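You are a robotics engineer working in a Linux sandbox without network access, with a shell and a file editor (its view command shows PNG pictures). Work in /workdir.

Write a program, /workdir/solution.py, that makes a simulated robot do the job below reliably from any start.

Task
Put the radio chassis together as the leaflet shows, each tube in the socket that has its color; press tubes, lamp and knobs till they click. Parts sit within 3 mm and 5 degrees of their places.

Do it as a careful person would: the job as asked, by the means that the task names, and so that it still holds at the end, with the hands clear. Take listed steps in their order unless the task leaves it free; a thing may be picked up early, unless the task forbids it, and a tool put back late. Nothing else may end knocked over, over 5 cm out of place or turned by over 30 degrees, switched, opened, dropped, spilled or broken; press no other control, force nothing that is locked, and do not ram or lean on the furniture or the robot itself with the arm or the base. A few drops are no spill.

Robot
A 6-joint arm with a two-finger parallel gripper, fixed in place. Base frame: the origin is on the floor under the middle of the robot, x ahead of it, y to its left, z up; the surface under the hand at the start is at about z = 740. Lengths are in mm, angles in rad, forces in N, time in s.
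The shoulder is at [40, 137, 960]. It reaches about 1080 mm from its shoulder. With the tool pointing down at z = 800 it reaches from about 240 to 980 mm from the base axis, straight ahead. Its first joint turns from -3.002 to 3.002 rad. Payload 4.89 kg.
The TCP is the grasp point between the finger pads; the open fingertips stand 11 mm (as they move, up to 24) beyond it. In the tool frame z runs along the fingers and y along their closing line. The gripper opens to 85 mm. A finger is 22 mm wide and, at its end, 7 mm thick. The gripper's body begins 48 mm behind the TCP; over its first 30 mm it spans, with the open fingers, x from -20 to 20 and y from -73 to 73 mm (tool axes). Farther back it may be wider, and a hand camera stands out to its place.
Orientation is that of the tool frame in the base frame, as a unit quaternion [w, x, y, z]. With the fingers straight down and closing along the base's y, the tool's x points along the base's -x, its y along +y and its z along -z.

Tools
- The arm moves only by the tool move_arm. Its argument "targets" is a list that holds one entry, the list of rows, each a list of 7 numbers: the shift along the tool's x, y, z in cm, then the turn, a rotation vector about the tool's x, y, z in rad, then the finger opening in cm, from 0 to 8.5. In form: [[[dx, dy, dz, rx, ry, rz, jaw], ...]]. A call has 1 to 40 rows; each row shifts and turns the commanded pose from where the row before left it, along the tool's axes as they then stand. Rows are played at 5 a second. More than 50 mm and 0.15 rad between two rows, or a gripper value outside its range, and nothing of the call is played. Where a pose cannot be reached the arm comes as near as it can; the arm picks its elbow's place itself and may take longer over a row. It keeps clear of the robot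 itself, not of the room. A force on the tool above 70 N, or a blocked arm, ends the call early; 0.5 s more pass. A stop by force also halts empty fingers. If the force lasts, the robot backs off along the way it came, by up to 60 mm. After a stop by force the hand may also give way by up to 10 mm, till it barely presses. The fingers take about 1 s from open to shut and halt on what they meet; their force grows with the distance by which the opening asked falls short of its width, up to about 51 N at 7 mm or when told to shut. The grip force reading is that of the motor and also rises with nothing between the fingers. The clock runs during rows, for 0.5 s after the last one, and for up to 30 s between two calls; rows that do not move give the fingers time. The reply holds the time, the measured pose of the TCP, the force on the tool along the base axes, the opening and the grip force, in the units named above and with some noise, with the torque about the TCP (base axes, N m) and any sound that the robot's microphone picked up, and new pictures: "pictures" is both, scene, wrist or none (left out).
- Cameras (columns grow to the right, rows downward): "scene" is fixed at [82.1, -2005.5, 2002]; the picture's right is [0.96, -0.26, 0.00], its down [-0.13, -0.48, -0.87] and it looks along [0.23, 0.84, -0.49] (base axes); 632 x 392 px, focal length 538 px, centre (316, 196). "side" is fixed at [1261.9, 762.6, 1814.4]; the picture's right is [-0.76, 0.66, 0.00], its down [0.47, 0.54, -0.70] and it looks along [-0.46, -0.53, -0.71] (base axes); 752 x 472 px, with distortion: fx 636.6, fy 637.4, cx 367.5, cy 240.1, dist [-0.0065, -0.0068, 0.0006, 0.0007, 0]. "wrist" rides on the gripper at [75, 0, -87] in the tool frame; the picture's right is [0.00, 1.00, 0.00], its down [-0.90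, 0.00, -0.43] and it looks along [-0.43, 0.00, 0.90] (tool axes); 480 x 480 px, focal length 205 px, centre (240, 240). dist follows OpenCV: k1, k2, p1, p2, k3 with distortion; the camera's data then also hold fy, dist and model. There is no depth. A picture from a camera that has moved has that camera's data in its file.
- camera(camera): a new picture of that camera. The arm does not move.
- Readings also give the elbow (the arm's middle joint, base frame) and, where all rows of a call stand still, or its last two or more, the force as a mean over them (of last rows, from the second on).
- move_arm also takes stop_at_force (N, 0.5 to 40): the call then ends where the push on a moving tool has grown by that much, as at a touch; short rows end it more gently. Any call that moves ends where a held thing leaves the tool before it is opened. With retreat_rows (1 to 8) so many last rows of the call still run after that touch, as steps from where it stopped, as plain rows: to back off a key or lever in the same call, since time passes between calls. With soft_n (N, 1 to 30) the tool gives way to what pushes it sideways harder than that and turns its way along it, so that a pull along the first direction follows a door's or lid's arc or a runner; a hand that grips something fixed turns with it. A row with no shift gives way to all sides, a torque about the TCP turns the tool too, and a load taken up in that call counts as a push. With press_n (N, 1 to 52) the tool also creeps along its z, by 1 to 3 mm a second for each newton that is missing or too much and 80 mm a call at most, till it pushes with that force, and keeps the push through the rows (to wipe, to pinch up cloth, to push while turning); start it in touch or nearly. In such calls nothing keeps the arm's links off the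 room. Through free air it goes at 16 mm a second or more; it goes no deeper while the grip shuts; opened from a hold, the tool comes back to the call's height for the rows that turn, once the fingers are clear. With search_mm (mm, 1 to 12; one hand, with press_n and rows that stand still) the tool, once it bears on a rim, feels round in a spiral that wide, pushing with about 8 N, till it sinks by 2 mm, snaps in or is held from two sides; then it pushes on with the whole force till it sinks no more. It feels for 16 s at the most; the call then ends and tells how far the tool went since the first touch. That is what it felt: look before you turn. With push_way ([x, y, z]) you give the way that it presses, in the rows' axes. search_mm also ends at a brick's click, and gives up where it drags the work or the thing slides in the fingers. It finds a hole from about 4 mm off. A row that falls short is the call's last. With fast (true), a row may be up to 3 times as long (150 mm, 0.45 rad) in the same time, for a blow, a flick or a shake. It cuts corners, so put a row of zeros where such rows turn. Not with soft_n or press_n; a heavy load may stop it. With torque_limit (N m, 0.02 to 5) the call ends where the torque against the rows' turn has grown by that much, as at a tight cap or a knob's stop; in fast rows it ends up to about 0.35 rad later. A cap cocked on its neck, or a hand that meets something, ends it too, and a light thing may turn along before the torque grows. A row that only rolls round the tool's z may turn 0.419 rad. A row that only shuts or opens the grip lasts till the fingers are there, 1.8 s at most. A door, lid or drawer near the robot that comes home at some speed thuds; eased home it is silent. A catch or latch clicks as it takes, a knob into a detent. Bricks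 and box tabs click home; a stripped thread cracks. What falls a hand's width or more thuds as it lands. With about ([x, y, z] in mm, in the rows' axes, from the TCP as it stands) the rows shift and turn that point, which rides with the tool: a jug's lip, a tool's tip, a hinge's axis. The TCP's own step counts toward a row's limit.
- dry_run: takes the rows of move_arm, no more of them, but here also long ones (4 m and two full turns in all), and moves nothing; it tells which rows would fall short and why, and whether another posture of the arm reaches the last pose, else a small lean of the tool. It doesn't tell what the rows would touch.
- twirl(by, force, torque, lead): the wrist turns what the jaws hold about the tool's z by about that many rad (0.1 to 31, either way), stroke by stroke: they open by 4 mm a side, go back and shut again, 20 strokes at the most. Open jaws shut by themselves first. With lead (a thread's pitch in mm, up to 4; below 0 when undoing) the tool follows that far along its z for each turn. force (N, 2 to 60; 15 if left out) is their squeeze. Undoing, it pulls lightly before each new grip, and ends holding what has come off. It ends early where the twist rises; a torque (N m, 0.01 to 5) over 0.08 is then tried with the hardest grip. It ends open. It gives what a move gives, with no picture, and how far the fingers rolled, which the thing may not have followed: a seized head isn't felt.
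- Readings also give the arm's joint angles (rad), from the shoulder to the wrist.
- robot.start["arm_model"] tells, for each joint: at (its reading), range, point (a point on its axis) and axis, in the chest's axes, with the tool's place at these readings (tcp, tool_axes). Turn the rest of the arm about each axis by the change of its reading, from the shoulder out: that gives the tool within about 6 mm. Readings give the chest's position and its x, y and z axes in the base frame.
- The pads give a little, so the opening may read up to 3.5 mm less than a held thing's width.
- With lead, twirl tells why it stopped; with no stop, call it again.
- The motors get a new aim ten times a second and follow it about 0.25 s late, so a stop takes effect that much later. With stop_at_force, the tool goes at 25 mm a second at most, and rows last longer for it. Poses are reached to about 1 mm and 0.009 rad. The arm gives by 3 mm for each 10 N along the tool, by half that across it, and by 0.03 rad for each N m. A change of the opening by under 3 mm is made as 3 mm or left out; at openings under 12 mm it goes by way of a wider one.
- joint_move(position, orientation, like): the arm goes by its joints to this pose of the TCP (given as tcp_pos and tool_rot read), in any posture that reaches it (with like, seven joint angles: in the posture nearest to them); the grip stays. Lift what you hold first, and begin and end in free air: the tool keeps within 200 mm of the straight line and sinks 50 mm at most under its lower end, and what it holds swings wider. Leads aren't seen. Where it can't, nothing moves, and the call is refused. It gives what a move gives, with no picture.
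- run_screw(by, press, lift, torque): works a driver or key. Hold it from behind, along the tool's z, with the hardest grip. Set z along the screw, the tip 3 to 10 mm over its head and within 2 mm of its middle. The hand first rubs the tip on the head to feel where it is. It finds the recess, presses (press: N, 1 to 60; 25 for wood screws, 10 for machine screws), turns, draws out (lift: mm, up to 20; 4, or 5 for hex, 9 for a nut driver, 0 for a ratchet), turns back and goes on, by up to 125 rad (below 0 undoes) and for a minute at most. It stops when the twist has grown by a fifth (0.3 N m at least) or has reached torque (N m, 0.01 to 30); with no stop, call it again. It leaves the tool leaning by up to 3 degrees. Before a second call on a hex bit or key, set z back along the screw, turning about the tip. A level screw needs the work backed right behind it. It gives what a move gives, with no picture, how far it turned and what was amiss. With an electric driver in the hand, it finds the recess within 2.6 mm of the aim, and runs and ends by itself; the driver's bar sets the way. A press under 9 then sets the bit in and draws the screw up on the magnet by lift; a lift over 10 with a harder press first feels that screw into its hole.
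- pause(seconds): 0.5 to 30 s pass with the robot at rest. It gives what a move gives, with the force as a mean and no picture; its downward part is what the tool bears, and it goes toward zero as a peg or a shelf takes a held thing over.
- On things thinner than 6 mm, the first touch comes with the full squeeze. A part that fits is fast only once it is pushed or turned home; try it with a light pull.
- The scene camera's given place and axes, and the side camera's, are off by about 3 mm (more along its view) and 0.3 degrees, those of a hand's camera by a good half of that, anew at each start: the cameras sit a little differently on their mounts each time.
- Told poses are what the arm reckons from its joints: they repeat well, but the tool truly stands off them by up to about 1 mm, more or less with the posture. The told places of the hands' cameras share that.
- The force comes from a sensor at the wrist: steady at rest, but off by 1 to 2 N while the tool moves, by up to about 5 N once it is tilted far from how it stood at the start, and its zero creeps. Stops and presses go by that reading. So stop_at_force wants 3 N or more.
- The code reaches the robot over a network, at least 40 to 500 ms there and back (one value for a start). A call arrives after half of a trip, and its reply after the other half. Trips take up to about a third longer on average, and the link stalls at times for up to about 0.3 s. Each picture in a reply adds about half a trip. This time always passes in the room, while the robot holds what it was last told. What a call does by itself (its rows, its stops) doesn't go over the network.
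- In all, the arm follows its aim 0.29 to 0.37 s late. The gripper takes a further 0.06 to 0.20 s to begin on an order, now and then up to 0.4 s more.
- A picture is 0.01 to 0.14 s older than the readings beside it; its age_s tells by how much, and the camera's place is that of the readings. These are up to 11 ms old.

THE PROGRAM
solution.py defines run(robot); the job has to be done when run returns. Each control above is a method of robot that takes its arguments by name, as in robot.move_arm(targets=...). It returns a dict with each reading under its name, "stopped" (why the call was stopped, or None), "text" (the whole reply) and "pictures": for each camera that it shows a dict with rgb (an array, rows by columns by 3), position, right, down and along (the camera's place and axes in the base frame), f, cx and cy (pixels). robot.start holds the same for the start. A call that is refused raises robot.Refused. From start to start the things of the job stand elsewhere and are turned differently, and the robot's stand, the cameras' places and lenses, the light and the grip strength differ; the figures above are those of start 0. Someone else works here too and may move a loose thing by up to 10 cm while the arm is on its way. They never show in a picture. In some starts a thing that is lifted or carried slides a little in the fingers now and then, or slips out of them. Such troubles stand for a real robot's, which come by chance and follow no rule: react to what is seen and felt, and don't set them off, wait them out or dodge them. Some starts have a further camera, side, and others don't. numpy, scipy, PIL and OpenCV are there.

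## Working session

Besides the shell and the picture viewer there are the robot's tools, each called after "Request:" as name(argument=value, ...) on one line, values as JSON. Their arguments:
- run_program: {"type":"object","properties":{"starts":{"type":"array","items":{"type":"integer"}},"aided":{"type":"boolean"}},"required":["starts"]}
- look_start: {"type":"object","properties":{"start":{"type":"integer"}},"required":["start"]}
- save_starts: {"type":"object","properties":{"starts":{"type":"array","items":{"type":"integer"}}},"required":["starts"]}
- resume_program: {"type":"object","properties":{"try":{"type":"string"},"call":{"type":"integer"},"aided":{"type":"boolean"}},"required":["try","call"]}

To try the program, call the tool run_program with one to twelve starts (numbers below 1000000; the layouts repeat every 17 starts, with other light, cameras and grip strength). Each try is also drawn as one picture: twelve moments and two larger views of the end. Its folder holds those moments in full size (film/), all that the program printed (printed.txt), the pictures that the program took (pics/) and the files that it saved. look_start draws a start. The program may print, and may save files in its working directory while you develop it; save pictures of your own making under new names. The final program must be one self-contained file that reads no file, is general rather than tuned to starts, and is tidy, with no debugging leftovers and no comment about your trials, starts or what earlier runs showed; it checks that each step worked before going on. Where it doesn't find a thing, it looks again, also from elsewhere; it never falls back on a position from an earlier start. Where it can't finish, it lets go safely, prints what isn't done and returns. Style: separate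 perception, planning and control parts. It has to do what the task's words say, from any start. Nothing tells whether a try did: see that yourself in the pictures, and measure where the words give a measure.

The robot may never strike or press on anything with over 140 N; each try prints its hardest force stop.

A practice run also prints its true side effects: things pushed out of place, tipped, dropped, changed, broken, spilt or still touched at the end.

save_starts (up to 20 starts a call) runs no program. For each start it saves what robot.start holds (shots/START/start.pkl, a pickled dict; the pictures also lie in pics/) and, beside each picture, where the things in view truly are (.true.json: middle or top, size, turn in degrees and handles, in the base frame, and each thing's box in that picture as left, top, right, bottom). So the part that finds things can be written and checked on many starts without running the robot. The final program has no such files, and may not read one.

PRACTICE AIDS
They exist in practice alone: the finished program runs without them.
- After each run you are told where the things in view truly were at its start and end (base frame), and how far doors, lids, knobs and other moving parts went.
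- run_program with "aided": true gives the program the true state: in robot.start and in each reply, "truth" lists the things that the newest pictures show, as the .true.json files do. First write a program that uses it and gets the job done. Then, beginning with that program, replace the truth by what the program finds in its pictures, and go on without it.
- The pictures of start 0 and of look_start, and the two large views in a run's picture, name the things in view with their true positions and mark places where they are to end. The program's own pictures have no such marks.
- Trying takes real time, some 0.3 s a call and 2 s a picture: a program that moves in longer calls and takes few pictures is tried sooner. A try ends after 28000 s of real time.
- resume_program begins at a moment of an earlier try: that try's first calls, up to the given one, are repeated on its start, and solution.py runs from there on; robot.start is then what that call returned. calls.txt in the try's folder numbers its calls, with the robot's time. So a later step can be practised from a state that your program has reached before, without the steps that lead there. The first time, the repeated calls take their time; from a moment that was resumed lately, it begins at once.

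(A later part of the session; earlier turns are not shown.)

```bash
            turns = thing.symmetry if abs(rest[2, 2]) > 0.999 else 1
            headings = spread(0, 2 * np.pi / turns, max(0.07, 9 / shape.radius)) if turns else [0.0]
            for heading, height in product(headings, heights):
                cells = np.round((apply(about(Z, heading), points) + (height - self.low[2]) * Z) / VOXEL).astype(int)
                score = penalty.copy()
                for (x, y, z), name, weight in zip(cells + (edge, edge, 0), names, weights):
                    score += weight * contrast[name][np.clip(z, 0, levels - 1), y:y + rows, x:x + columns]
                for _ in range(4):
                    _, best, _, (x, y) = cv2.minMaxLoc(score)
                    found.append((best, shift(*places[y, x, :2], height) @ about(Z, heading) @ rest))
                    cv2.circle(score, (x, y), 7, -9, -1)
        kept = []
        for _, pose in sorted(found, key=lambda entry: -entry[0]):
            close = [other for other in kept if length(apply(other, shape.middle) - apply(pose, shape.middle)) < 15]
            if len(close) < 4 and all(length(rotation_vector(inverse(other) @ thing.spun_like(pose, other))) > 0.5
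                                      or abs(other[2, 3] - pose[2, 3]) > 5 for other in close):
                kept.append(pose)
                if len(kept) == count:
                    break
        return kept


class Scene:
    """Where the chassis, the trays and the parts are, as far as the pictures have shown."""

    def __init__(self, start):
        self.camera = Camera(start)
        self.floor = TABLE_HEIGHT
        self.chassis = Thing('chassis', chassis_shape(), 'blue', tilts(0))
        self.trays = [Thing('tube tray', tube_tray_shape(), 'dark wood', tilts(0)),
                      Thing('parts tray', parts_tray_shape(), 'wood', tilts(0))]
        self.parts = kit()
        self.steps = leaflet()
        self.seats = sum(self.steps, [])

    def things(self, *without):
        return [thing for thing in (self.chassis, *self.trays, *self.parts)
                if thing.pose is not None and thing not in without]

    def bodies(self, *without):
        return [(thing.shape, thing.pose) for thing in self.things(*without)]

    def loose_parts(self):
        return [part for part in self.parts if all(seat.part is not part for seat in self.seats)]

    def seat_pose(self, seat):
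        return self.chassis.pose @ shift(*seat.place)

    def volume(self, views, middle, reach, height=110):
        corner = np.array([*np.broadcast_to(reach, 2), 0])
        middle = np.array([*middle[:2], self.floor])
        return ColourVolume(views, middle - corner, middle + corner + height * Z)

    @staticmethod
    def nearest_views(views, point, count):
        views = [view for view in views if view.sees(point[None], [])[0]]
        return sorted(views, key=lambda view: length(view.pose[:3, 3] - point))[:count]

    def overlaps(self, thing, pose):
        """Whether a thing in this pose would lie in the table, in the chassis or in another part."""
        points = apply(pose, thing.shape.points[::3] - 2 * thing.shape.normals[::3])
        inside = np.zeros(len(points), bool)
        for other in self.things(thing, *self.trays):
            if length(other.middle - points[0]) < other.shape.radius + 2 * thing.shape.radius:
                inside |= other.shape.blocks(apply(inverse(other.pose), points), 0 * points + 0.01)
                if other.name == thing.name and length(other.middle - apply(pose, thing.shape.middle)) < 15:
                    return True
        return points[:, 2].min() < self.floor - 3 or inside.mean() > 0.15

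    def rate(self, thing, match, views):
        """The worth of a match by its edges and colours; 0 if it isn't to be believed."""
        if match.count < 25 or match.support < MIN_SUPPORT:
            return 0.0
        colour = colour_agreement(thing.shape, match.pose, views, self.bodies(thing))
        needed = -0.5 if thing.colour == 'rim' else 0.1
        return match.support + 0.1 * colour if colour > needed else 0.0

    def find_fixture(self, thing, volume, views, allowed, count=6):
        """Looks for the chassis or a tray, which stand flat on the table."""
        matches = [fit(thing.shape, pose, self.nearest_views(views, pose[:3, 3], 6), self.bodies(thing),
                       (9, 7, 5, 4, 3, 2, 2), (9, 9, 1.5, 1e-4, 1e-4, 0.06))
                   for pose in volume.proposals(thing, [self.floor], count, allowed)]
        best = max(matches, key=lambda match: match.support)
        report(f'  {thing.name} {[round(m.support, 2) for m in matches]}')  # dev
        if best.support > 0.25:
            thing.pose = best.pose
        return thing.pose is not None

    def calibrate(self, views):
        """Corrects the camera's mount so that the chassis looks right from all sides."""
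        views = self.nearest_views(views, self.chassis.middle, 14)
        match = fit(self.chassis.shape, self.chassis.pose, views, self.bodies(self.chassis), (7, 6, 5, 4, 3, 2, 2),
                    (5, 5, 5, 1e-4, 1e-4, 0.05), calibrate=True)
        self.chassis.pose, self.floor = match.pose, match.pose[2, 3]

    def find_part(self, part, volume, views, heights, allowed):
        """Looks for a part that rests at one of these heights over the table."""
        best, part.pose = 0.0, None
        found = None
        for pose in volume.proposals(part, self.floor + np.array(heights), 14, allowed):
            near = self.nearest_views(views, apply(pose, part.shape.middle), 5)
            match = fit(part.shape, pose, near, self.bodies(), (10, 7, 5, 3, 2, 2), (6, 6, 6, 0.25, 0.25, 0.25))
            worth = self.rate(part, match, near)
            if worth > best and not self.overlaps(part, match.pose):
                best, found = worth, match.pose
        part.pose = found
        report(f'  found {part.name} {best:.2f} {describe(part)}')  # dev
        return found is not None and self.track(part, self.nearest_views(views, part.middle, 6))

    def track(self, part, views, error=1.5):
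        """Corrects a part's pose from fresh pictures. False if it isn't where it was."""
        others = self.bodies(part)
        angle = 2 * error / part.shape.radius
        match = fit(part.shape, part.pose, views, others, (5, 3, 2, 2), (error,) * 3 + (angle,) * 3)
        lean = angle_between(match.pose[:3, 2], UP)
        if lean < 0.04 + 0.9 / part.shape.radius:
            upright = turned(match.pose, unit(np.cross(match.pose[:3, 2], UP)) * lean, apply(match.pose, part.shape.middle))
            level = fit(part.shape, upright, views, others, (2, 2), (1, 1, 1, 1e-4, 1e-4, angle))
            match = level if level.support > match.support - 0.03 else match
        believed = self.rate(part, match, views) > 0
        report(f'  track {part.name} {believed} {match.support:.2f} n{match.count} {change(part, part.pose, match.pose)}')  # dev
        if believed:
            part.pose = match.pose
        return believed

    def track_chassis(self, view):
        """Corrects the chassis's pose, and that of the parts on it, from a fresh picture."""
        seated = [seat.part for seat in self.seats if seat.part]
        for reaches, error in (((3, 2, 2), 0.7), ((16, 12, 8, 5, 3, 2, 2), 10)):
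            match = fit(self.chassis.shape, self.chassis.pose, [view], self.bodies(self.chassis), reaches,
                        (error, error, 0.4, 1e-4, 1e-4, error / 150))
            report(f'  chassis {match.support:.2f} n{match.count} {change(self.chassis, self.chassis.pose, match.pose)}')  # dev
            if match.support > MIN_SUPPORT:
                for part in seated:
                    part.pose = match.pose @ inverse(self.chassis.pose) @ part.pose
                self.chassis.pose = match.pose
                return True
        return False

    def track_held(self, part, grip, view):
        """The tool's pose in the held part's frame as the picture shows it; None if it can't be told."""
        pose = view.tool @ inverse(grip)
        others, axes = self.bodies(part), view.tool[:3, :3]
        pivot = apply(view.tool, (0, 0, 8))
        match = fit(part.shape, pose, [view], others, (4, 3, 2, 2), (0.5, 0.4, 0.5, 0.006, 0.012, 0.006), axes)
        for slide, twist in ((0, 0), (4, 0), (9, 0), (0, 0.15), (0, -0.15), (4, 0.3), (4, -0.3)):
            start = moved(turned(pose, twist * axes[:, 1], pivot), -slide * UP)
            slid = fit(part.shape, start, [view], others, (10, 7, 5, 3, 2, 2), (5, 0.5, 5, 0.02, 0.2, 0.02), axes)
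            match = slid if slid.support > match.support + 0.07 else match
        report(f'  held {part.name} {match.support:.2f} n{match.count} {change(part, pose, match.pose, view.tool)}')  # dev
        return inverse(match.pose) @ view.tool if match.support > 0.3 else None

    def turn_dot_up(self, can, views):
        """Makes the can's pose point to its end with the dot. False if neither end is in view."""
        votes = []
        for sign, z in ((1, 60.5), (-1, -0.5)):
            spot = apply(can.pose, circle(1.5, 1) + z * Z)
            for view in views:
                if sign * dot(can.pose[:3, 2], unit(view.pose[:3, 3] - spot[0])) > 0.3 and view.sees(spot, self.bodies(can)).all():
                    around = apply(can.pose, circle(8.5, 4) + z * Z)
                    colours = [np.median(lookup(view.colours, view.project(p)[None])[0], 0) for p in (spot, around)]
                    votes.append(sign * (length((colours[0] - colours[1]) * (1, 1, 0.5)) - 0.22))
        report(f'  dot votes {np.round(votes, 2)}')  # dev
        if sum(votes) < 0:
            can.pose = can.pose @ shift(z=60) @ about(Y, np.pi)
        return abs(sum(votes)) > 0.1


'''
s=s.replace('''    def colour_bins(self):''','''    def likeness(self, points, material):
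        """How much more like this material than like anything else the points look, as a logarithm."""
        return self.camera.likeness[material][self.camera.colour_bin(lookup(self.colours, self.project(points)[None])[0])]

    def colour_bins(self):''')
s=s.replace("VOXEL = 2.5\n","VOXEL = 2.5\nTABLE_HEIGHT = 740.0\nMIN_SUPPORT = 0.33\n")
s=s.replace("    sigma: np.ndarray = None\n","").replace(", np.sqrt(np.diag(np.linalg.inv(normal)))[:6])",")")
open('src/c_perception.py','w').write(s)
E
cat > src/d_planning.py <<'E'
# ======================================================================================
# Planning
# ======================================================================================

BACK_OFF = 45.0
ROOM = 12.0
CARRY_HEIGHT = 105.0


class Kinematics:
    """The arm's joint angles in closed form, in the posture that it starts in."""

    def __init__(self, start):
        model = start['arm_model']
        points, axes = np.array(model['point']), np.array(model['axis'])
        self.base = points[0] + start['chest position']
        self.upper, self.fore = (length(np.cross(points[b] - points[a], axes[1])) for a, b in ((1, 3), (3, 4)))
        self.side = dot(points[5] - points[0], axes[1])
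        self.wrist = abs(dot(points[6] - points[5], axes[5]))
        self.hand = dot(model['tcp'] - points[5], axes[6])

    def solve(self, tools):
        """Returns the angles (turret, pitch, swing, roll) that make up the tools' orientations,
        the elbow's bend, and points along the wrist and the forearm."""
        x, z = tools[..., :3, 0], tools[..., :3, 2]
        centre = tools[..., :3, 3] - self.hand * z - self.base
        turret = (np.arctan2(centre[..., 1], centre[..., 0])
                  - np.arcsin(np.clip(self.side / length(centre[..., :2]), -1, 1)))
        ahead = np.stack([np.cos(turret), np.sin(turret), 0 * turret], -1)
        left = np.cross(UP, ahead)
        link = unit(np.cross(z, left))
        angles = np.stack([turret, np.arctan2(-link[..., 2], dot(link, ahead)), np.arcsin(np.clip(dot(z, left), -1, 1)),
                           np.arctan2(dot(np.cross(x, link), z), -dot(link, x))], -1)
        corner = centre - self.wrist * link
        out, up = dot(corner, ahead), corner[..., 2]
        bend = np.arccos(np.clip((out ** 2 + up ** 2 - self.upper ** 2 - self.fore ** 2) / (2 * self.upper * self.fore), -1, 1))
        lift = np.arctan2(out, up) - np.arctan2(self.fore * np.sin(bend), self.upper + self.fore * np.cos(bend))
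        elbow = self.upper * (np.sin(lift)[..., None] * ahead + np.cos(lift)[..., None] * UP)
        end = corner - self.side * left
        links = [(centre + 100 * z, centre - 25 * z), (centre, corner - 25 * link), (corner, end - 25 * left),
                 (end, (end + elbow) / 2)]
        return angles, bend, self.base + np.stack([a + t * (b - a) for a, b in links for t in np.linspace(0, 1, 6)], -2)

    def strain(self, tools):
        """A cost of each pose for the arm; infinite where it can't be reached."""
        angles, bend, _ = self.solve(tools)
        reached = (bend > 0.2) & (bend < 2.7) & np.all(np.abs(angles) < (2.0, 1.5, 1.3, 2.95), -1)
        return np.where(reached, 3 * np.maximum(0.55 - bend, 0) + 0.01 * angles[..., 3] ** 2, np.inf)

    def between(self, start, goal):
        """Poses along a straight line that start and end gently, with the wrist turning within its range."""
        angles = self.solve(np.array([start, goal]))[0]
        size = max(length(goal[:3, 3] - start[:3, 3]) / 30, np.abs(angles[1] - angles[0]).sum() / 0.095)
        t = (1 - np.cos(np.linspace(0, np.pi, int(size) + 3)[1:, None])) / 2
        turret, pitch, swing, roll = (angles[0] + t * (angles[1] - angles[0])).T
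        rotation = about(Z, turret) @ about(Y, pitch) @ about(X, swing) @ DOWN @ about(Z, roll)
        return moved(rotation, start[:3, 3] + t * (goal[:3, 3] - start[:3, 3]))


class Obstacles:
    """The table, the leaflet behind the chassis and the things in the scene, less those left out."""

    def __init__(self, scene, kinematics, *without):
        self.kinematics, self.floor = kinematics, scene.floor
        clouds = [apply(thing.pose, thing.shape.cloud) for thing in scene.things(*without)]
        self.points = np.vstack([[[0, 0, scene.floor + 9]], *clouds])
        self.points = self.points[self.points[:, 2] > scene.floor + 2]
        self.tree = cKDTree(self.points)
        self.leaflet = scene.chassis.pose[0, 3] + 110 if scene.chassis.pose is not None else np.inf

    def over_planes(self, points):
        height = points[..., 2] - self.floor
        return np.minimum(height, 0.87 * (self.leaflet - points[..., 0]) + 0.5 * height)

    def gap(self, points, limit):
        return np.minimum(self.tree.query(points, distance_upper_bound=limit)[0], self.over_planes(points))

    def clearance(self, tools, opening, load=None):
        """How far the hand, the arm and a load (points in the tool frame) stay from everything, up to ROOM."""
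        boxes = hand_boxes(round(opening)) + ATTACHMENTS
        low, high = np.array([box.low for box in boxes]), np.array([box.high for box in boxes])
        corners = np.vstack([list(product(*zip(a, b))) for a, b in zip(low, high)])
        hand = apply(tools, corners)
        gaps = np.minimum(self.over_planes(hand).min(-1), ROOM)
        gaps = np.minimum(gaps, (self.gap(self.kinematics.solve(tools)[2], 52 + ROOM).min(-1) - 52))
        if load is not None:
            gaps = np.minimum(gaps, self.gap(apply(tools, load), ROOM).min(-1))
        near = self.points[np.all((self.points > hand.min((0, 1)) - ROOM) & (self.points < hand.max((0, 1)) + ROOM), 1)]
        for k in np.flatnonzero(gaps > 0):
            local = (near - tools[k, :3, 3]) @ tools[k, :3, :3]
            local = local[(local[:, 2] < high[0, 2] + ROOM) & (np.abs(local[:, 1]) < high[:, 1].max() + ROOM)]
            local = local[(np.abs(local[:, 0]) < 20 + ROOM) | (local[:, 2] < ROOM - 78)][:, None]
            if len(local):
                outside = np.maximum(np.maximum(low - local, local - high), 0)
                gaps[k] = min(gaps[k], np.sqrt(dot(outside, outside).min()))
        return gaps


@dataclass
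class Stance:
    """A pose of the tool on a part, and the opening with which the fingers come or go."""
    cost: float
    tool: np.ndarray = None
    opening: float = 0.0


@dataclass
class Transfer:
    """One move of a part: to its seat, or to a rest on the table from which it can be taken better."""
    cost: float
    grasp: Grasp
    pick: Stance
    place: Stance
    target: np.ndarray
    seat: Seat = None


def backed_off(tool, distance=BACK_OFF):
    return tool @ shift(z=-distance)


class Planner:
    """Chooses grasps, viewpoints and routes that are within reach and clear of everything known."""

    def __init__(self, scene, start):
        self.scene, self.kinematics = scene, Kinematics(start)

    def obstacles(self, *without):
        return Obstacles(self.scene, self.kinematics, *without)

    @staticmethod
    def spins(part, pose):
        """The poses in which the part is the same; for a round one, one of them has y level."""
        if part.symmetry:
            return pose @ about(Z, np.arange(part.symmetry) * 2 * np.pi / part.symmetry)
        return pose @ about(Z, np.arctan2(pose[2, 1], pose[2, 0] + 1e-9) + np.arange(24) * np.pi / 12)

    def stance(self, tools, width, obstacles, lift, plays):
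        """The best of these poses for taking or leaving a part. `plays` pairs spare openings with costs."""
        lean = np.arccos(np.clip(-tools[:, 2, 2], -1, 1))
        costs = 0.25 * lean ** 2 + 3 * tools[:, 2, 1] ** 2 * (np.abs(tools[:, 2, 1]) > 0.55)
        costs = costs + np.maximum.reduce([self.kinematics.strain(poses) for poses in
                                           (tools, backed_off(tools), moved(tools, lift * UP))])
        best = Stance(np.inf)
        for k in np.argsort(costs):
            if costs[k] >= best.cost or lean[k] > 1.45:
                continue
            shut = obstacles.clearance(tools[k:k + 1], width)[0]
            if shut > 1.2:
                shut = min(shut, obstacles.clearance(moved(tools[k], np.outer([10, 25, lift], UP)), width).min())
            for play, drawback in plays if shut > 1.2 else ():
                opening = min(width + play, FULL_OPENING)
                gap = min(shut, obstacles.clearance(backed_off(tools[k], np.array([0, 12, 28, BACK_OFF])), opening).min())
                cost = costs[k] + drawback + 1.5 * max(1 - gap / 6, 0) ** 2 + 0.1 * (1 - gap / ROOM)
                if gap > 1.2 and cost < best.cost:
                    best = Stance(cost, tools[k], opening)
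                if gap >= shut:
                    break
        return best

    def transfers(self, part, pose, target, seat, obstacles, bound=np.inf):
        """Ways to move a part from a pose to a target, the best first; worse ones may be left out."""
        sources, targets = self.spins(part, pose), self.spins(part, target)
        found = []
        for grasp in sorted(part.grasps, key=lambda grasp: grasp.cost):
            cost = grasp.cost if seat else 0.4 * grasp.cost
            if cost >= bound:
                break
            pick = self.stance(sources @ grasp.tool, grasp.width, obstacles, 35, ((16, 0), (10, 0.2), (6, 0.6)))
            if cost + pick.cost >= bound:
                continue
            place = self.stance(targets @ grasp.tool, grasp.width, obstacles, seat.depth + 14 if seat else 35, ((7, 0),))
            if cost + pick.cost + place.cost < bound:
                found.append(Transfer(cost + pick.cost + place.cost, grasp, pick, place, target, seat))
                bound = min(bound, found[-1].cost + 0.05)
        return sorted(found, key=lambda transfer: transfer.cost)

    def staging_spot(self, obstacles):
        """The roomiest place on the table between the trays and the chassis."""
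        corners = np.array([thing.pose[:3, 3] for thing in (self.scene.chassis, *self.scene.trays) if thing.pose is not None])
        spots = np.random.default_rng(0).dirichlet(np.ones(len(corners)), 300) @ corners
        spot = spots[np.argmax(obstacles.tree.query(spots)[0])]
        return np.array([*spot[:2], self.scene.floor])

    def staging_poses(self, part, obstacles):
        """Poses on the free table: upright, or resting as now but turned."""
        spot = self.staging_spot(obstacles)
        rests = [about(Z, heading) for heading in ([0.0] if not part.symmetry else np.arange(4) * np.pi / 2 / part.symmetry)]
        if part.shape.radius > 50 or part.name == 'lamp':
            rests = []
        if part.pose[2, 2] < 0.7:
            lying = min(part.rests[1:] or part.rests, key=lambda rest: abs(rest[2, 2] - part.pose[2, 2]))
            rests += [about(Z, heading) @ lying for heading in np.arange(6) * np.pi / 3]
        return [moved(rest, spot - apply(rest, part.shape.middle) * (1, 1, 0) - apply(rest, part.shape.cloud)[:, 2].min() * UP)
                for rest in rests]

    def next_transfer(self, part, seat):
        """The next move on the cheapest way of a part to its seat, or None."""
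        obstacles, goal = self.obstacles(part), self.scene.seat_pose(seat)
        best = next(iter(self.transfers(part, part.pose, goal, seat, obstacles)), None)
        for rest in self.staging_poses(part, obstacles):
            bound = (best.cost if best else np.inf) - REGRASP_COST
            second = self.transfers(part, rest, goal, seat, obstacles, bound)
            first = second and self.transfers(part, part.pose, rest, None, obstacles, bound - second[0].cost)
            if first:
                best = first[0]
                best.cost += second[0].cost + REGRASP_COST
        return best

    def viewpoint(self, point, heading, slant, distance=210):
        """A free pose of the tool, as near as can be to one whose camera looks at the point that way."""
        changes = np.array(list(product((0, 0.4, -0.4, 0.9, -0.9, 1.5, -1.5, 2.3, -2.3, 3.1), (0, 0.15, 0.3, 0.5), (0, 25, 55, 100))))
        headings, slants, distances = (changes + (heading, slant, distance)).T
        tools = about(Z, headings) @ about(Y, 0.3 - slants) @ DOWN
        sight = rotate(about(Z, headings) @ about(Y, -slants), -UP)
        tools = moved(tools, point - distances[:, None] * sight - rotate(tools, self.scene.camera.mount[:3, 3]))
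        costs = self.kinematics.strain(tools) + np.abs(changes) @ (1, 2, 0.01)
        obstacles = self.obstacles()
        for k in np.argsort(costs)[:np.isfinite(costs).sum()]:
            if tools[k, 2, 3] > self.scene.floor + CARRY_HEIGHT + 15 and obstacles.clearance(tools[k:k + 1], FULL_OPENING)[0] >= ROOM:
                return tools[k]
        return None

    def raised(self, tool, height):
        """The pose brought up to this height, and drawn toward the robot as far as the arm's reach demands."""
        inward = unit((self.kinematics.base - tool[:3, 3]) * (1, 1, 0))
        poses = moved(tool, max(height - tool[2, 3], 0) * UP + np.outer(np.arange(0, 200, 8), inward))
        return poses[np.argmax(np.isfinite(self.kinematics.strain(poses)))]

    def route(self, start, goal, opening, held=None, grip=None):
        """Poses from start to goal that pass over everything, or None."""
        obstacles = self.obstacles(held)
        load = apply(inverse(grip), held.shape.cloud[::3]) if held else None
        lowest = np.vstack([[[0, 0, 25]], load]) if held else np.array([[0, 0, 25]])
        hang = max(-rotate(pose, lowest)[:, 2].min() for pose in (start, goal))
        short = length(goal[:3, 3] - start[:3, 3]) < 60
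        for height in self.scene.floor + hang + np.arange(30 if short else CARRY_HEIGHT, 300, 15):
            first, last = self.raised(start, height), self.raised(goal, height)
            legs = [self.kinematics.between(a, b) for a, b in ((start, first), (first, last), (last, goal))]
            if not all(np.isfinite(self.kinematics.strain(leg[:-1])).all() for leg in legs[1:]):
                continue
            gaps = [obstacles.clearance(leg, opening, load).min() for leg in legs]
            if gaps[1] >= ROOM - 2 and min(gaps) > 0.5:
                return np.concatenate([leg for leg in legs if not np.allclose(leg[0], leg[-1], atol=1e-5)] or legs[-1:])
        return None


E
sed -i 's/^CARRY_HEIGHT = 105.0/CARRY_HEIGHT = 105.0\nREGRASP_COST = 1.5/' src/d_planning.py
cat > src/z_dev.py <<'E'
def report(text): print(text, flush=True)
def describe(part):
    if part.pose is None: return 'none'
    z = part.pose[:3, 2]
    return f'{np.round(part.middle, 1)} tilt {np.degrees(angle_between(z, UP)):.1f} az {np.degrees(np.arctan2(z[1], z[0])):.0f} yaw {np.degrees(np.arctan2(part.pose[1, 0], part.pose[0, 0])):.1f}'
def change(part, a, b, axes=np.eye(4)):
    R = axes[:3, :3]; b = part.spun_like(b, a)
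    return f'foot {np.round((b[:3, 3] - a[:3, 3]) @ R, 1)} deg {np.round(np.degrees(rotation_vector(b @ inverse(a)) @ R), 1)}'
np.set_printoptions(suppress=True, linewidth=170, precision=2)
E
cat > dev/t10.py <<'E'
from lib import *
L=pickle.load(open('labels.pkl','rb')); OUT={}
LOG=[]
def report(t): LOG.append(t)
for s in STARTS[int(sys.argv[1])::2][:int(sys.argv[2])]:
    t=time.time(); d,cam,V=views_of(s); LOG.clear()
    st=dict(d['start']); st['pictures']={'wrist':dict(right=cam.told[:3,0],down=cam.told[:3,1],along=cam.told[:3,2],position=[0,0,0])}
    sc=Scene(st); sc.camera=cam; cam.learn_light(V[:18])
    vol=sc.volume(V[:18],(730,-80),(350,680))
    sc.find_fixture(sc.chassis,vol,V[:18],lambda p:p[...,0]>0); sc.calibrate(V)
    vol=sc.volume(V,(730,-80),(350,680))
    def allowed(p):
        q=apply(inverse(sc.chassis.pose),p); return (q[...,0]<110)&((np.abs(q[...,0])>95)|(np.abs(q[...,1])>155))
    def off(p):
        return allowed(p)&np.all([length(p-x.pose[:3,3])>190 for x in sc.things()],0)
    for tr in sc.trays: sc.find_fixture(tr,vol,V,off,8)
    txt=[l for l in LOG]+['%.1f,%.0f'%(length(a.pose[:3,3]-L[s][k][:3,3]),np.degrees(length(rotation_vector(inverse(a.pose)@L[s][k])))) for a,k in zip(sc.things(),('chassis','t1','t2'))]; txt=txt[3:]
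    for p in sc.parts:
        ok=sc.find_part(p,vol,V,(18,) if p.name=='dial plate' else (0,6),allowed)
        if not ok: txt.append(p.name+' MISSING'); continue
        if p.name=='coil can' and p.pose[2,2]<.7: txt.append(f'dot {sc.turn_dot_up(p,V)} {LOG[-1][12:]}')
        e=min((length(np.array(x['centre'])-p.middle),abs(np.degrees(angle_between(p.pose[:3,2],UP))-x['tilt'])) for x in d['truth'] if x['name'].split()[-1] in p.name and (x['name'].split()[0] in p.name or p.name in('shield','lamp','speaker','capacitor')))
        if (e[0]>2.5 or e[1]>3) and not(p.name=='small knob' and e[0]>20): txt.append(f'{p.name} {e[0]:.1f} {e[1]:.1f}')
    print(s,'%.0f'%(time.time()-t),' | '.join(txt),flush=True)
    OUT[s]=(st,cam.mount,sc.floor,[x.pose for x in (sc.chassis,*sc.trays,*sc.parts)])
pickle.dump(OUT,open(f'scenes{sys.argv[1]}.pkl','wb'))
E
cd dev; export OMP_NUM_THREADS=1; (python t10.py 0 9 & python t10.py 1 9; wait)
```

```text
  chassis [np.float64(0.63), np.float64(0.37), 0.0, 0.0, 0.0, 0.0]
  chassis [np.float64(0.54), np.float64(0.15), np.float64(0.18), 0.0, 0.0, 0.0]
  tube tray [np.float64(0.51), np.float64(0.53), np.float64(0.14), np.float64(0.19), np.float64(0.12), np.float64(0.19), np.float64(0.41), np.float64(0.15)]
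  tube tray [np.float64(0.45), np.float64(0.44), np.float64(0.13), np.float64(0.12), np.float64(0.16), np.float64(0.15), np.float64(0.08), np.float64(0.13)]
  parts tray [np.float64(0.47), np.float64(0.24), np.float64(0.12), np.float64(0.13), np.float64(0.29), np.float64(0.24), np.float64(0.25), np.float64(0.11)]
  parts tray [np.float64(0.3), np.float64(0.11), np.float64(0.19), np.float64(0.35), np.float64(0.08), np.float64(0.09), np.float64(0.23), np.float64(0.08)]
  found dial plate 1.03 [ 610.1 -355.2  760.7] tilt 0.0 az 154 yaw 0.0
  track dial plate True 0.85 n1499 foot [ 0. -0.  0.] deg [ 0.  0. -0.]
  found dial plate 0.97 [ 609.9 -454.8  760.6] tilt 0.5 az -167 yaw -0.0
  track dial plate True 0.81 n1341 foot [-0.   0.1  0.1] deg [-0.1  0.5 -0. ]
  found speaker 0.84 [ 686.1 -297.1  788.1] tilt 1.3 az -6 yaw -0.0
  track speaker True 0.71 n968 foot [ 0.  -0.2 -0.1] deg [-0.3 -0.   0. ]
  found speaker 0.72 [ 686.1 -396.5  787.7] tilt 1.6 az 11 yaw -0.2
  track speaker True 0.55 n878 foot [ 0.  -0.1  0. ] deg [-0. -0. -0.]
  found coil can 1.03 [ 714.  -463.1  776.9] tilt 0.2 az 178 yaw 17.5
  track coil can True 0.77 n597 foot [-0.1  0.   0. ] deg [ 0.   0.2 -0.1]
  found coil can 1.07 [ 639.4 -607.6  753.5] tilt 89.0 az -64 yaw -44.0
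  track coil can True 0.78 n369 foot [-0.  0.  0.] deg [ 0. -0.  0.]
  dot votes [0.22 0.22 0.21]
  found coil can 0.94 [ 506.1 -276.1  777. ] tilt 0.8 az 162 yaw 19.3
  track coil can True 0.74 n530 foot [-0.  0.  0.] deg [-0.  0.  0.]
  found capacitor 1.01 [614.9 156.9 779.4] tilt 0.2 az -79 yaw 0.1
  track capacitor True 0.77 n378 foot [ 0.1 -0.2  0. ] deg [-0.2 -0.   0. ]
  found red tube 0.87 [574.1 245.4 760.4] tilt 88.6 az -76 yaw -121.2
  track red tube True 0.70 n453 foot [0.  0.1 0. ] deg [ 0.1  0.  -0.1]
  found green tube 0.72 [684.2 156.4 779.9] tilt 2.1 az 39 yaw -1.1
  track green tube True 0.58 n341 foot [-0.3  0.3  0.1] deg [ 0.3 -0.1 -0. ]
  found gold tube 1.00 [777.5 163.7 754.8] tilt 88.3 az -138 yaw 164.7
  track gold tube True 0.77 n466 foot [-0.1  0.   0.1] deg [-0.1  0.1  0.1]
  found white tube 0.89 [684.9 235.  789.7] tilt 0.8 az 36 yaw 0.1
  track white tube True 0.69 n336 foot [ 0.6  0.4 -0. ] deg [ 0.5 -0.7  0. ]
  found black tube 0.89 [614.1 314.  791.5] tilt 2.0 az -41 yaw -1.6
  track black tube True 0.68 n86 foot [0.3 0.  0.1] deg [-0.  -0.2 -0. ]
  found lamp 0.82 [546. 194. 753.] tilt 89.9 az 90 yaw 159.0
  track lamp True 0.64 n322 foot [-0.1 -0.1 -0.2] deg [ 0.2  0.  -0.3]
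  found large knob 1.07 [ 552.1 -269.2  755.4] tilt 0.6 az -171 yaw -48.4
  track large knob True 0.85 n214 foot [-0.1  0.   0.1] deg [-0.1  0.6 -0. ]
  found small knob 1.10 [ 497.5 -412.1  752.6] tilt 21.3 az 179 yaw -161.7
  track small knob True 0.89 n134 foot [ 0.  -0.  -0.1] deg [-0.1 -0.  -0.1]
  found small knob 1.05 [ 613.6 -478.3  753.3] tilt 20.8 az -85 yaw -87.7
  track small knob True 0.82 n161 foot [ 0.2 -0.  -0.1] deg [-0.  -0.7 -0.2]
  found shield 0.86 [494.1 317.2 773.8] tilt 14.2 az -180 yaw -178.9
  track shield True 0.83 n376 foot [-0.  0. -0.] deg [0. 0. 0.]
  found shield 0.77 [513.3 120.4 772.9] tilt 13.6 az -125 yaw -120.1
  track shield True 0.76 n337 foot [ 0.  0. -0.] deg [ 0. -0. -0.]
102 26 
  chassis [np.float64(0.62), np.float64(0.2), np.float64(0.15), np.float64(0.21), 0.0, 0.0]
  tube tray [np.float64(0.45), np.float64(0.42), np.float64(0.44), np.float64(0.14), np.float64(0.15), np.float64(0.13), np.float64(0.15), np.float64(0.07)]
  parts tray [np.float64(0.29), np.float64(0.12), np.float64(0.07), np.float64(0.24), np.float64(0.32), np.float64(0.07), np.float64(0.1), np.float64(0.11)]
  found dial plate 0.96 [ 610.2 -453.9  760.3] tilt 0.8 az -2 yaw 0.1
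  track dial plate True 0.80 n1316 foot [ 0.1  0.  -0.1] deg [-0.  -0.8 -0. ]
  found speaker 0.78 [ 686.1 -395.9  786.8] tilt 1.9 az -5 yaw -0.0
  track speaker True 0.61 n900 foot [-0.  0.  0.] deg [-0.  0. -0.]
  found coil can 0.97 [ 682.5 -543.8  775.6] tilt 0.4 az 158 yaw 90.5
  track coil can True 0.75 n196 foot [-0.2  0.1  0. ] deg [ 0.2  0.4 -0. ]
  found coil can 0.80 [ 682.2 -482.   775.7] tilt 0.6 az 166 yaw 0.4
  track coil can True 0.67 n491 foot [-0.2  0.1 -0.2] deg [ 0.1  0.6 -0.2]
  found capacitor 0.91 [614.8  57.9 778.7] tilt 0.6 az -55 yaw -3.2
  track capacitor True 0.70 n332 foot [ 0.3 -0.4 -0. ] deg [-0.5 -0.3  0. ]
  found red tube 0.80 [734.   71.4 753.8] tilt 89.1 az -104 yaw -26.2
  track red tube True 0.63 n520 foot [-0.   0.1 -0. ] deg [-0.2  0.   0.1]
  found green tube 0.00 none
  found gold tube 0.84 [614.2 135.6 784.3] tilt 1.0 az 52 yaw -1.1
  track gold tube True 0.61 n275 foot [0.6 0.8 0.1] deg [ 0.8 -0.6 -0. ]
  found white tube 0.87 [745.9 153.1 756.6] tilt 90.1 az -107 yaw -16.6
  track white tube True 0.71 n508 foot [-0.1  0.  -0.2] deg [-0.1  0.  -0. ]
  found black tube 0.71 [614.8 213.8 790.5] tilt 0.4 az 175 yaw 1.0
  track black tube True 0.55 n274 foot [-0.4  0.2 -0.2] deg [0.  0.4 0. ]
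  found lamp 0.81 [527.7  30.3 752.5] tilt 89.0 az -89 yaw -12.2
  track lamp True 0.59 n272 foot [ 0.   0.  -0.2] deg [-0.3 -0.  -0.3]
  found large knob 1.05 [ 500.3 -387.   753.1] tilt 19.7 az 178 yaw -136.5
  track large knob True 0.84 n179 foot [-0.  -0.1  0. ] deg [-0.2 -0.  -0.1]
  found small knob 1.00 [ 537.2 -510.   754.4] tilt 1.4 az 132 yaw 4.0
  track small knob True 0.82 n208 foot [-0.1  0.2 -0.3] deg [ 1.   0.9 -0. ]
  found small knob 1.00 [ 514.1 -555.9  754.4] tilt 1.5 az 135 yaw 0.1
  track small knob True 0.82 n208 foot [-0.2  0.1 -0.2] deg [ 1.  1. -0.]
  found shield 0.79 [512.9 257.4 771.5] tilt 11.2 az 115 yaw 38.8
  track shield True 0.73 n404 foot [ 0. -0. -0.] deg [ 0. -0.  0.]
  found shield 0.78 [507.5 183.7 774.4] tilt 0.2 az 113 yaw 0.8
  track shield True 0.75 n298 foot [-0.   0.1  0. ] deg [0.1 0.1 0. ]
104 25 green tube MISSING
  chassis [np.float64(0.6), np.float64(0.14), np.float64(0.16), 0.0, 0.0, 0.0]
  tube tray [np.float64(0.51), np.float64(0.48), np.float64(0.48), np.float64(0.12), np.float64(0.29), np.float64(0.16), np.float64(0.16), np.float64(0.14)]
  parts tray [np.float64(0.46), np.float64(0.1), np.float64(0.09), np.float64(0.11), np.float64(0.09), np.float64(0.39), np.float64(0.16), np.float64(0.1)]
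  found dial plate 0.89 [ 660.1 -404.8  760.2] tilt 0.2 az -154 yaw 0.1
  track dial plate True 0.77 n1597 foot [-0.1  0.1 -0.1] deg [-0.1  0.2  0. ]
  found speaker 0.94 [ 736.3 -346.5  786.7] tilt 1.3 az -5 yaw -0.1
  track speaker True 0.74 n1029 foot [0.  0.  0.1] deg [ 0. -0. -0.]
  found coil can 0.98 [ 574.  -431.7  776.6] tilt 0.8 az 160 yaw 61.7
  track coil can True 0.73 n281 foot [-0.4  0.2 -0.4] deg [ 0.3  0.8 -0.1]
  found coil can 0.92 [ 735.4 -450.4  775.8] tilt 0.3 az -166 yaw 75.4
  track coil can True 0.75 n536 foot [-0.2 -0.1 -0. ] deg [-0.1  0.3  0.1]
  found capacitor 0.85 [664.8 107.5 779.2] tilt 0.8 az -42 yaw -1.2
  track capacitor True 0.68 n341 foot [ 0.6 -0.6 -0.1] deg [-0.6 -0.6  0. ]
  found red tube 0.72 [734.4 263.4 784.7] tilt 0.7 az 10 yaw 0.4
  track red tube True 0.60 n351 foot [ 0.6 -0.1 -0. ] deg [ 0.1 -0.7  0. ]
  found green tube 0.86 [827.1 174.9 753.3] tilt 88.7 az 53 yaw -20.7
  track green tube True 0.69 n491 foot [-0.2  0.1  0.4] deg [-0.5  0.4 -0.2]
  found gold tube 0.90 [664.4 185.6 784.5] tilt 1.3 az 6 yaw 1.1
  track gold tube True 0.64 n328 foot [ 1.1  0.1 -0. ] deg [ 0.1 -1.2  0. ]
  found white tube 0.80 [845.9 112.2 757.6] tilt 90.2 az 60 yaw -31.3
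  track white tube True 0.70 n559 foot [-0.1  0.1 -0.1] deg [ 0.1 -0.1 -0.1]
  found black tube 0.73 [664.6 263.4 790.7] tilt 0.5 az 1 yaw 1.2
  track black tube True 0.58 n299 foot [ 0.5  0.1 -0. ] deg [ 0.  -0.5 -0. ]
  found lamp 0.84 [559.1 189.3 753. ] tilt 90.2 az 119 yaw -144.8
  track lamp True 0.64 n323 foot [ 0.2 -0.   0.3] deg [-0.7 -0.4  0.3]
  found large knob 1.01 [ 596.  -283.9  753.2] tilt 18.0 az 92 yaw 45.4
  track large knob True 0.84 n243 foot [ 0.1 -0.2 -0.1] deg [-0.5  0.  -0. ]
  found small knob 1.03 [ 562.1 -527.4  752.6] tilt 20.2 az -90 yaw -124.6
  track small knob True 0.82 n169 foot [-0.2 -0.   0. ] deg [-0.   0.6  0.2]
  found small knob 1.01 [ 637.  -529.9  752. ] tilt 16.9 az -88 yaw 12.8
  track small knob True 0.81 n183 foot [ 0.1  0.1 -0. ] deg [ 0.4 -0.2 -0.1]
  found shield 0.76 [596.9 293.5 774.7] tilt 0.2 az -50 yaw -0.5
  track shield True 0.75 n199 foot [ 0.1 -0.1  0.1] deg [-0.1 -0.1 -0. ]
  found shield 0.74 [588.1  77.3 774.8] tilt 0.2 az -5 yaw 1.7
  track shield True 0.72 n498 foot [ 0.1 -0.  -0. ] deg [-0.  -0.2  0. ]
106 24 
  chassis [np.float64(0.52), np.float64(0.15), np.float64(0.24), np.float64(0.14), 0.0, 0.0]
  tube tray [np.float64(0.43), np.float64(0.45), np.float64(0.39), np.float64(0.12), np.float64(0.12), np.float64(0.13), np.float64(0.26), np.float64(0.14)]
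  parts tray [np.float64(0.45), np.float64(0.15), np.float64(0.08), np.float64(0.09), np.float64(0.09), np.float64(0.3), np.float64(0.2), np.float64(0.37)]
  found dial plate 0.92 [ 710.4 -354.3  760.7] tilt 0.5 az -169 yaw 0.1
  track dial plate True 0.71 n1630 foot [0. 0. 0.] deg [-0.1  0.5 -0. ]
  found speaker 0.85 [ 786.6 -296.3  787.4] tilt 1.3 az -15 yaw 0.3
  track speaker True 0.65 n797 foot [ 0.   0.1 -0.1] deg [0.1 0.  0. ]
  found coil can 0.93 [ 782.8 -382.4  775.9] tilt 0.8 az 156 yaw 0.7
  track coil can True 0.70 n443 foot [-0.4  0.2 -0.1] deg [ 0.3  0.7 -0.2]
  found coil can 0.92 [ 793.7 -456.4  775.7] tilt 0.9 az 172 yaw 26.0
  track coil can True 0.68 n506 foot [-0.5  0.  -0.1] deg [0.1 0.9 0. ]
  found capacitor 0.86 [665.3 231.6 779.1] tilt 0.9 az -44 yaw -0.2
  track capacitor True 0.60 n463 foot [ 0.5 -0.4  0.3] deg [-0.6 -0.6  0. ]
  found red tube 0.71 [784.9 314.  784.8] tilt 0.4 az -168 yaw -2.2
  track red tube True 0.54 n265 foot [-0.3 -0.  -0.1] deg [-0.1  0.4 -0. ]
  found green tube 0.65 [845.3 255.9 753.9] tilt 96.0 az -32 yaw 146.5
  track green tube True 0.46 n478 foot [-0.  -0.   0.2] deg [0.1 0.2 0. ]
  found gold tube 0.82 [886.9 331.  754.6] tilt 87.2 az 101 yaw 74.3
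  track gold tube True 0.66 n475 foot [-0.  -0.   0.3] deg [-0.5 -0.1 -0. ]
  found white tube 0.81 [785.1 236.1 788.6] tilt 1.3 az 82 yaw -12.2
  track white tube True 0.59 n262 foot [-0.   1.1  0.3] deg [ 1.3 -0.2  0. ]
  found black tube 0.70 [714.9 314.  790.8] tilt 0.5 az -29 yaw -1.3
  track black tube True 0.50 n225 foot [ 0.4 -0.2  0.1] deg [-0.2 -0.4 -0. ]
  found lamp 0.00 none
  found large knob 0.97 [ 631.8 -378.3  755. ] tilt 1.2 az 146 yaw -102.2
  track large knob True 0.77 n261 foot [-0.2 -0.   0.1] deg [ 0.7  1.  -0. ]
  found small knob 0.99 [ 616.5 -334.4  755.5] tilt 0.5 az 81 yaw 2.9
  track small knob True 0.80 n208 foot [ 0.1  0.1 -0.1] deg [ 0.5 -0.1  0. ]
  found small knob 0.95 [ 647.5 -230.5  752.2] tilt 19.2 az 94 yaw -1.3
  track small knob True 0.75 n197 foot [-0.  0. -0.] deg [ 0.3  0.1 -0. ]
  found shield 0.72 [608.3 204.8 774.3] tilt 0.2 az -178 yaw 1.2
  track shield True 0.64 n575 foot [-0.1  0.   0.1] deg [-0.   0.2 -0. ]
  found shield 0.66 [610.4 361.8 772.2] tilt 10.1 az 116 yaw -153.8
  track shield True 0.61 n300 foot [ 0. -0. -0.] deg [-0.1 -0.   0. ]
108 24 lamp MISSING
  chassis [np.float64(0.54), np.float64(0.14), 0.0, 0.0, 0.0, 0.0]
  tube tray [np.float64(0.45), np.float64(0.45), np.float64(0.11), np.float64(0.26), np.float64(0.16), np.float64(0.11), np.float64(0.11), np.float64(0.4)]
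  parts tray [np.float64(0.45), np.float64(0.09), np.float64(0.25), np.float64(0.38), np.float64(0.08), np.float64(0.45), np.float64(0.11), np.float64(0.12)]
  found dial plate 0.92 [ 659.7 -304.   760.7] tilt 0.3 az 5 yaw 0.1
  track dial plate True 0.74 n1551 foot [-0.  -0.  -0.2] deg [ 0.  -0.3 -0.1]
  found speaker 0.77 [ 735.8 -245.9  787.1] tilt 1.4 az -11 yaw 0.4
  track speaker True 0.60 n921 foot [-0.  0.  0.] deg [0. 0. 0.]
  found coil can 0.90 [ 534.2 -460.9  753.1] tilt 90.7 az 73 yaw -35.1
  track coil can True 0.66 n336 foot [-0. -0. -0.] deg [-0.  -0.1 -0. ]
  dot votes [-0.22  0.21]Traceback (most recent call last):
  File "/workdir/dev/t10.py", line 21, in <module>
    if p.name=='coil can' and p.pose[2,2]<.7: txt.append(f'dot {sc.turn_dot_up(p,V)} {LOG[-1][12:]}')
                                                                                      ~~~^^^^
IndexError: list index out of range
Traceback (most recent call last):
  File "/workdir/dev/t10.py", line 21, in <module>
    if p.name=='coil can' and p.pose[2,2]<.7: txt.append(f'dot {sc.turn_dot_up(p,V)} {LOG[-1][12:]}')
                                                                                      ~~~^^^^
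IndexError: list index out of range
```

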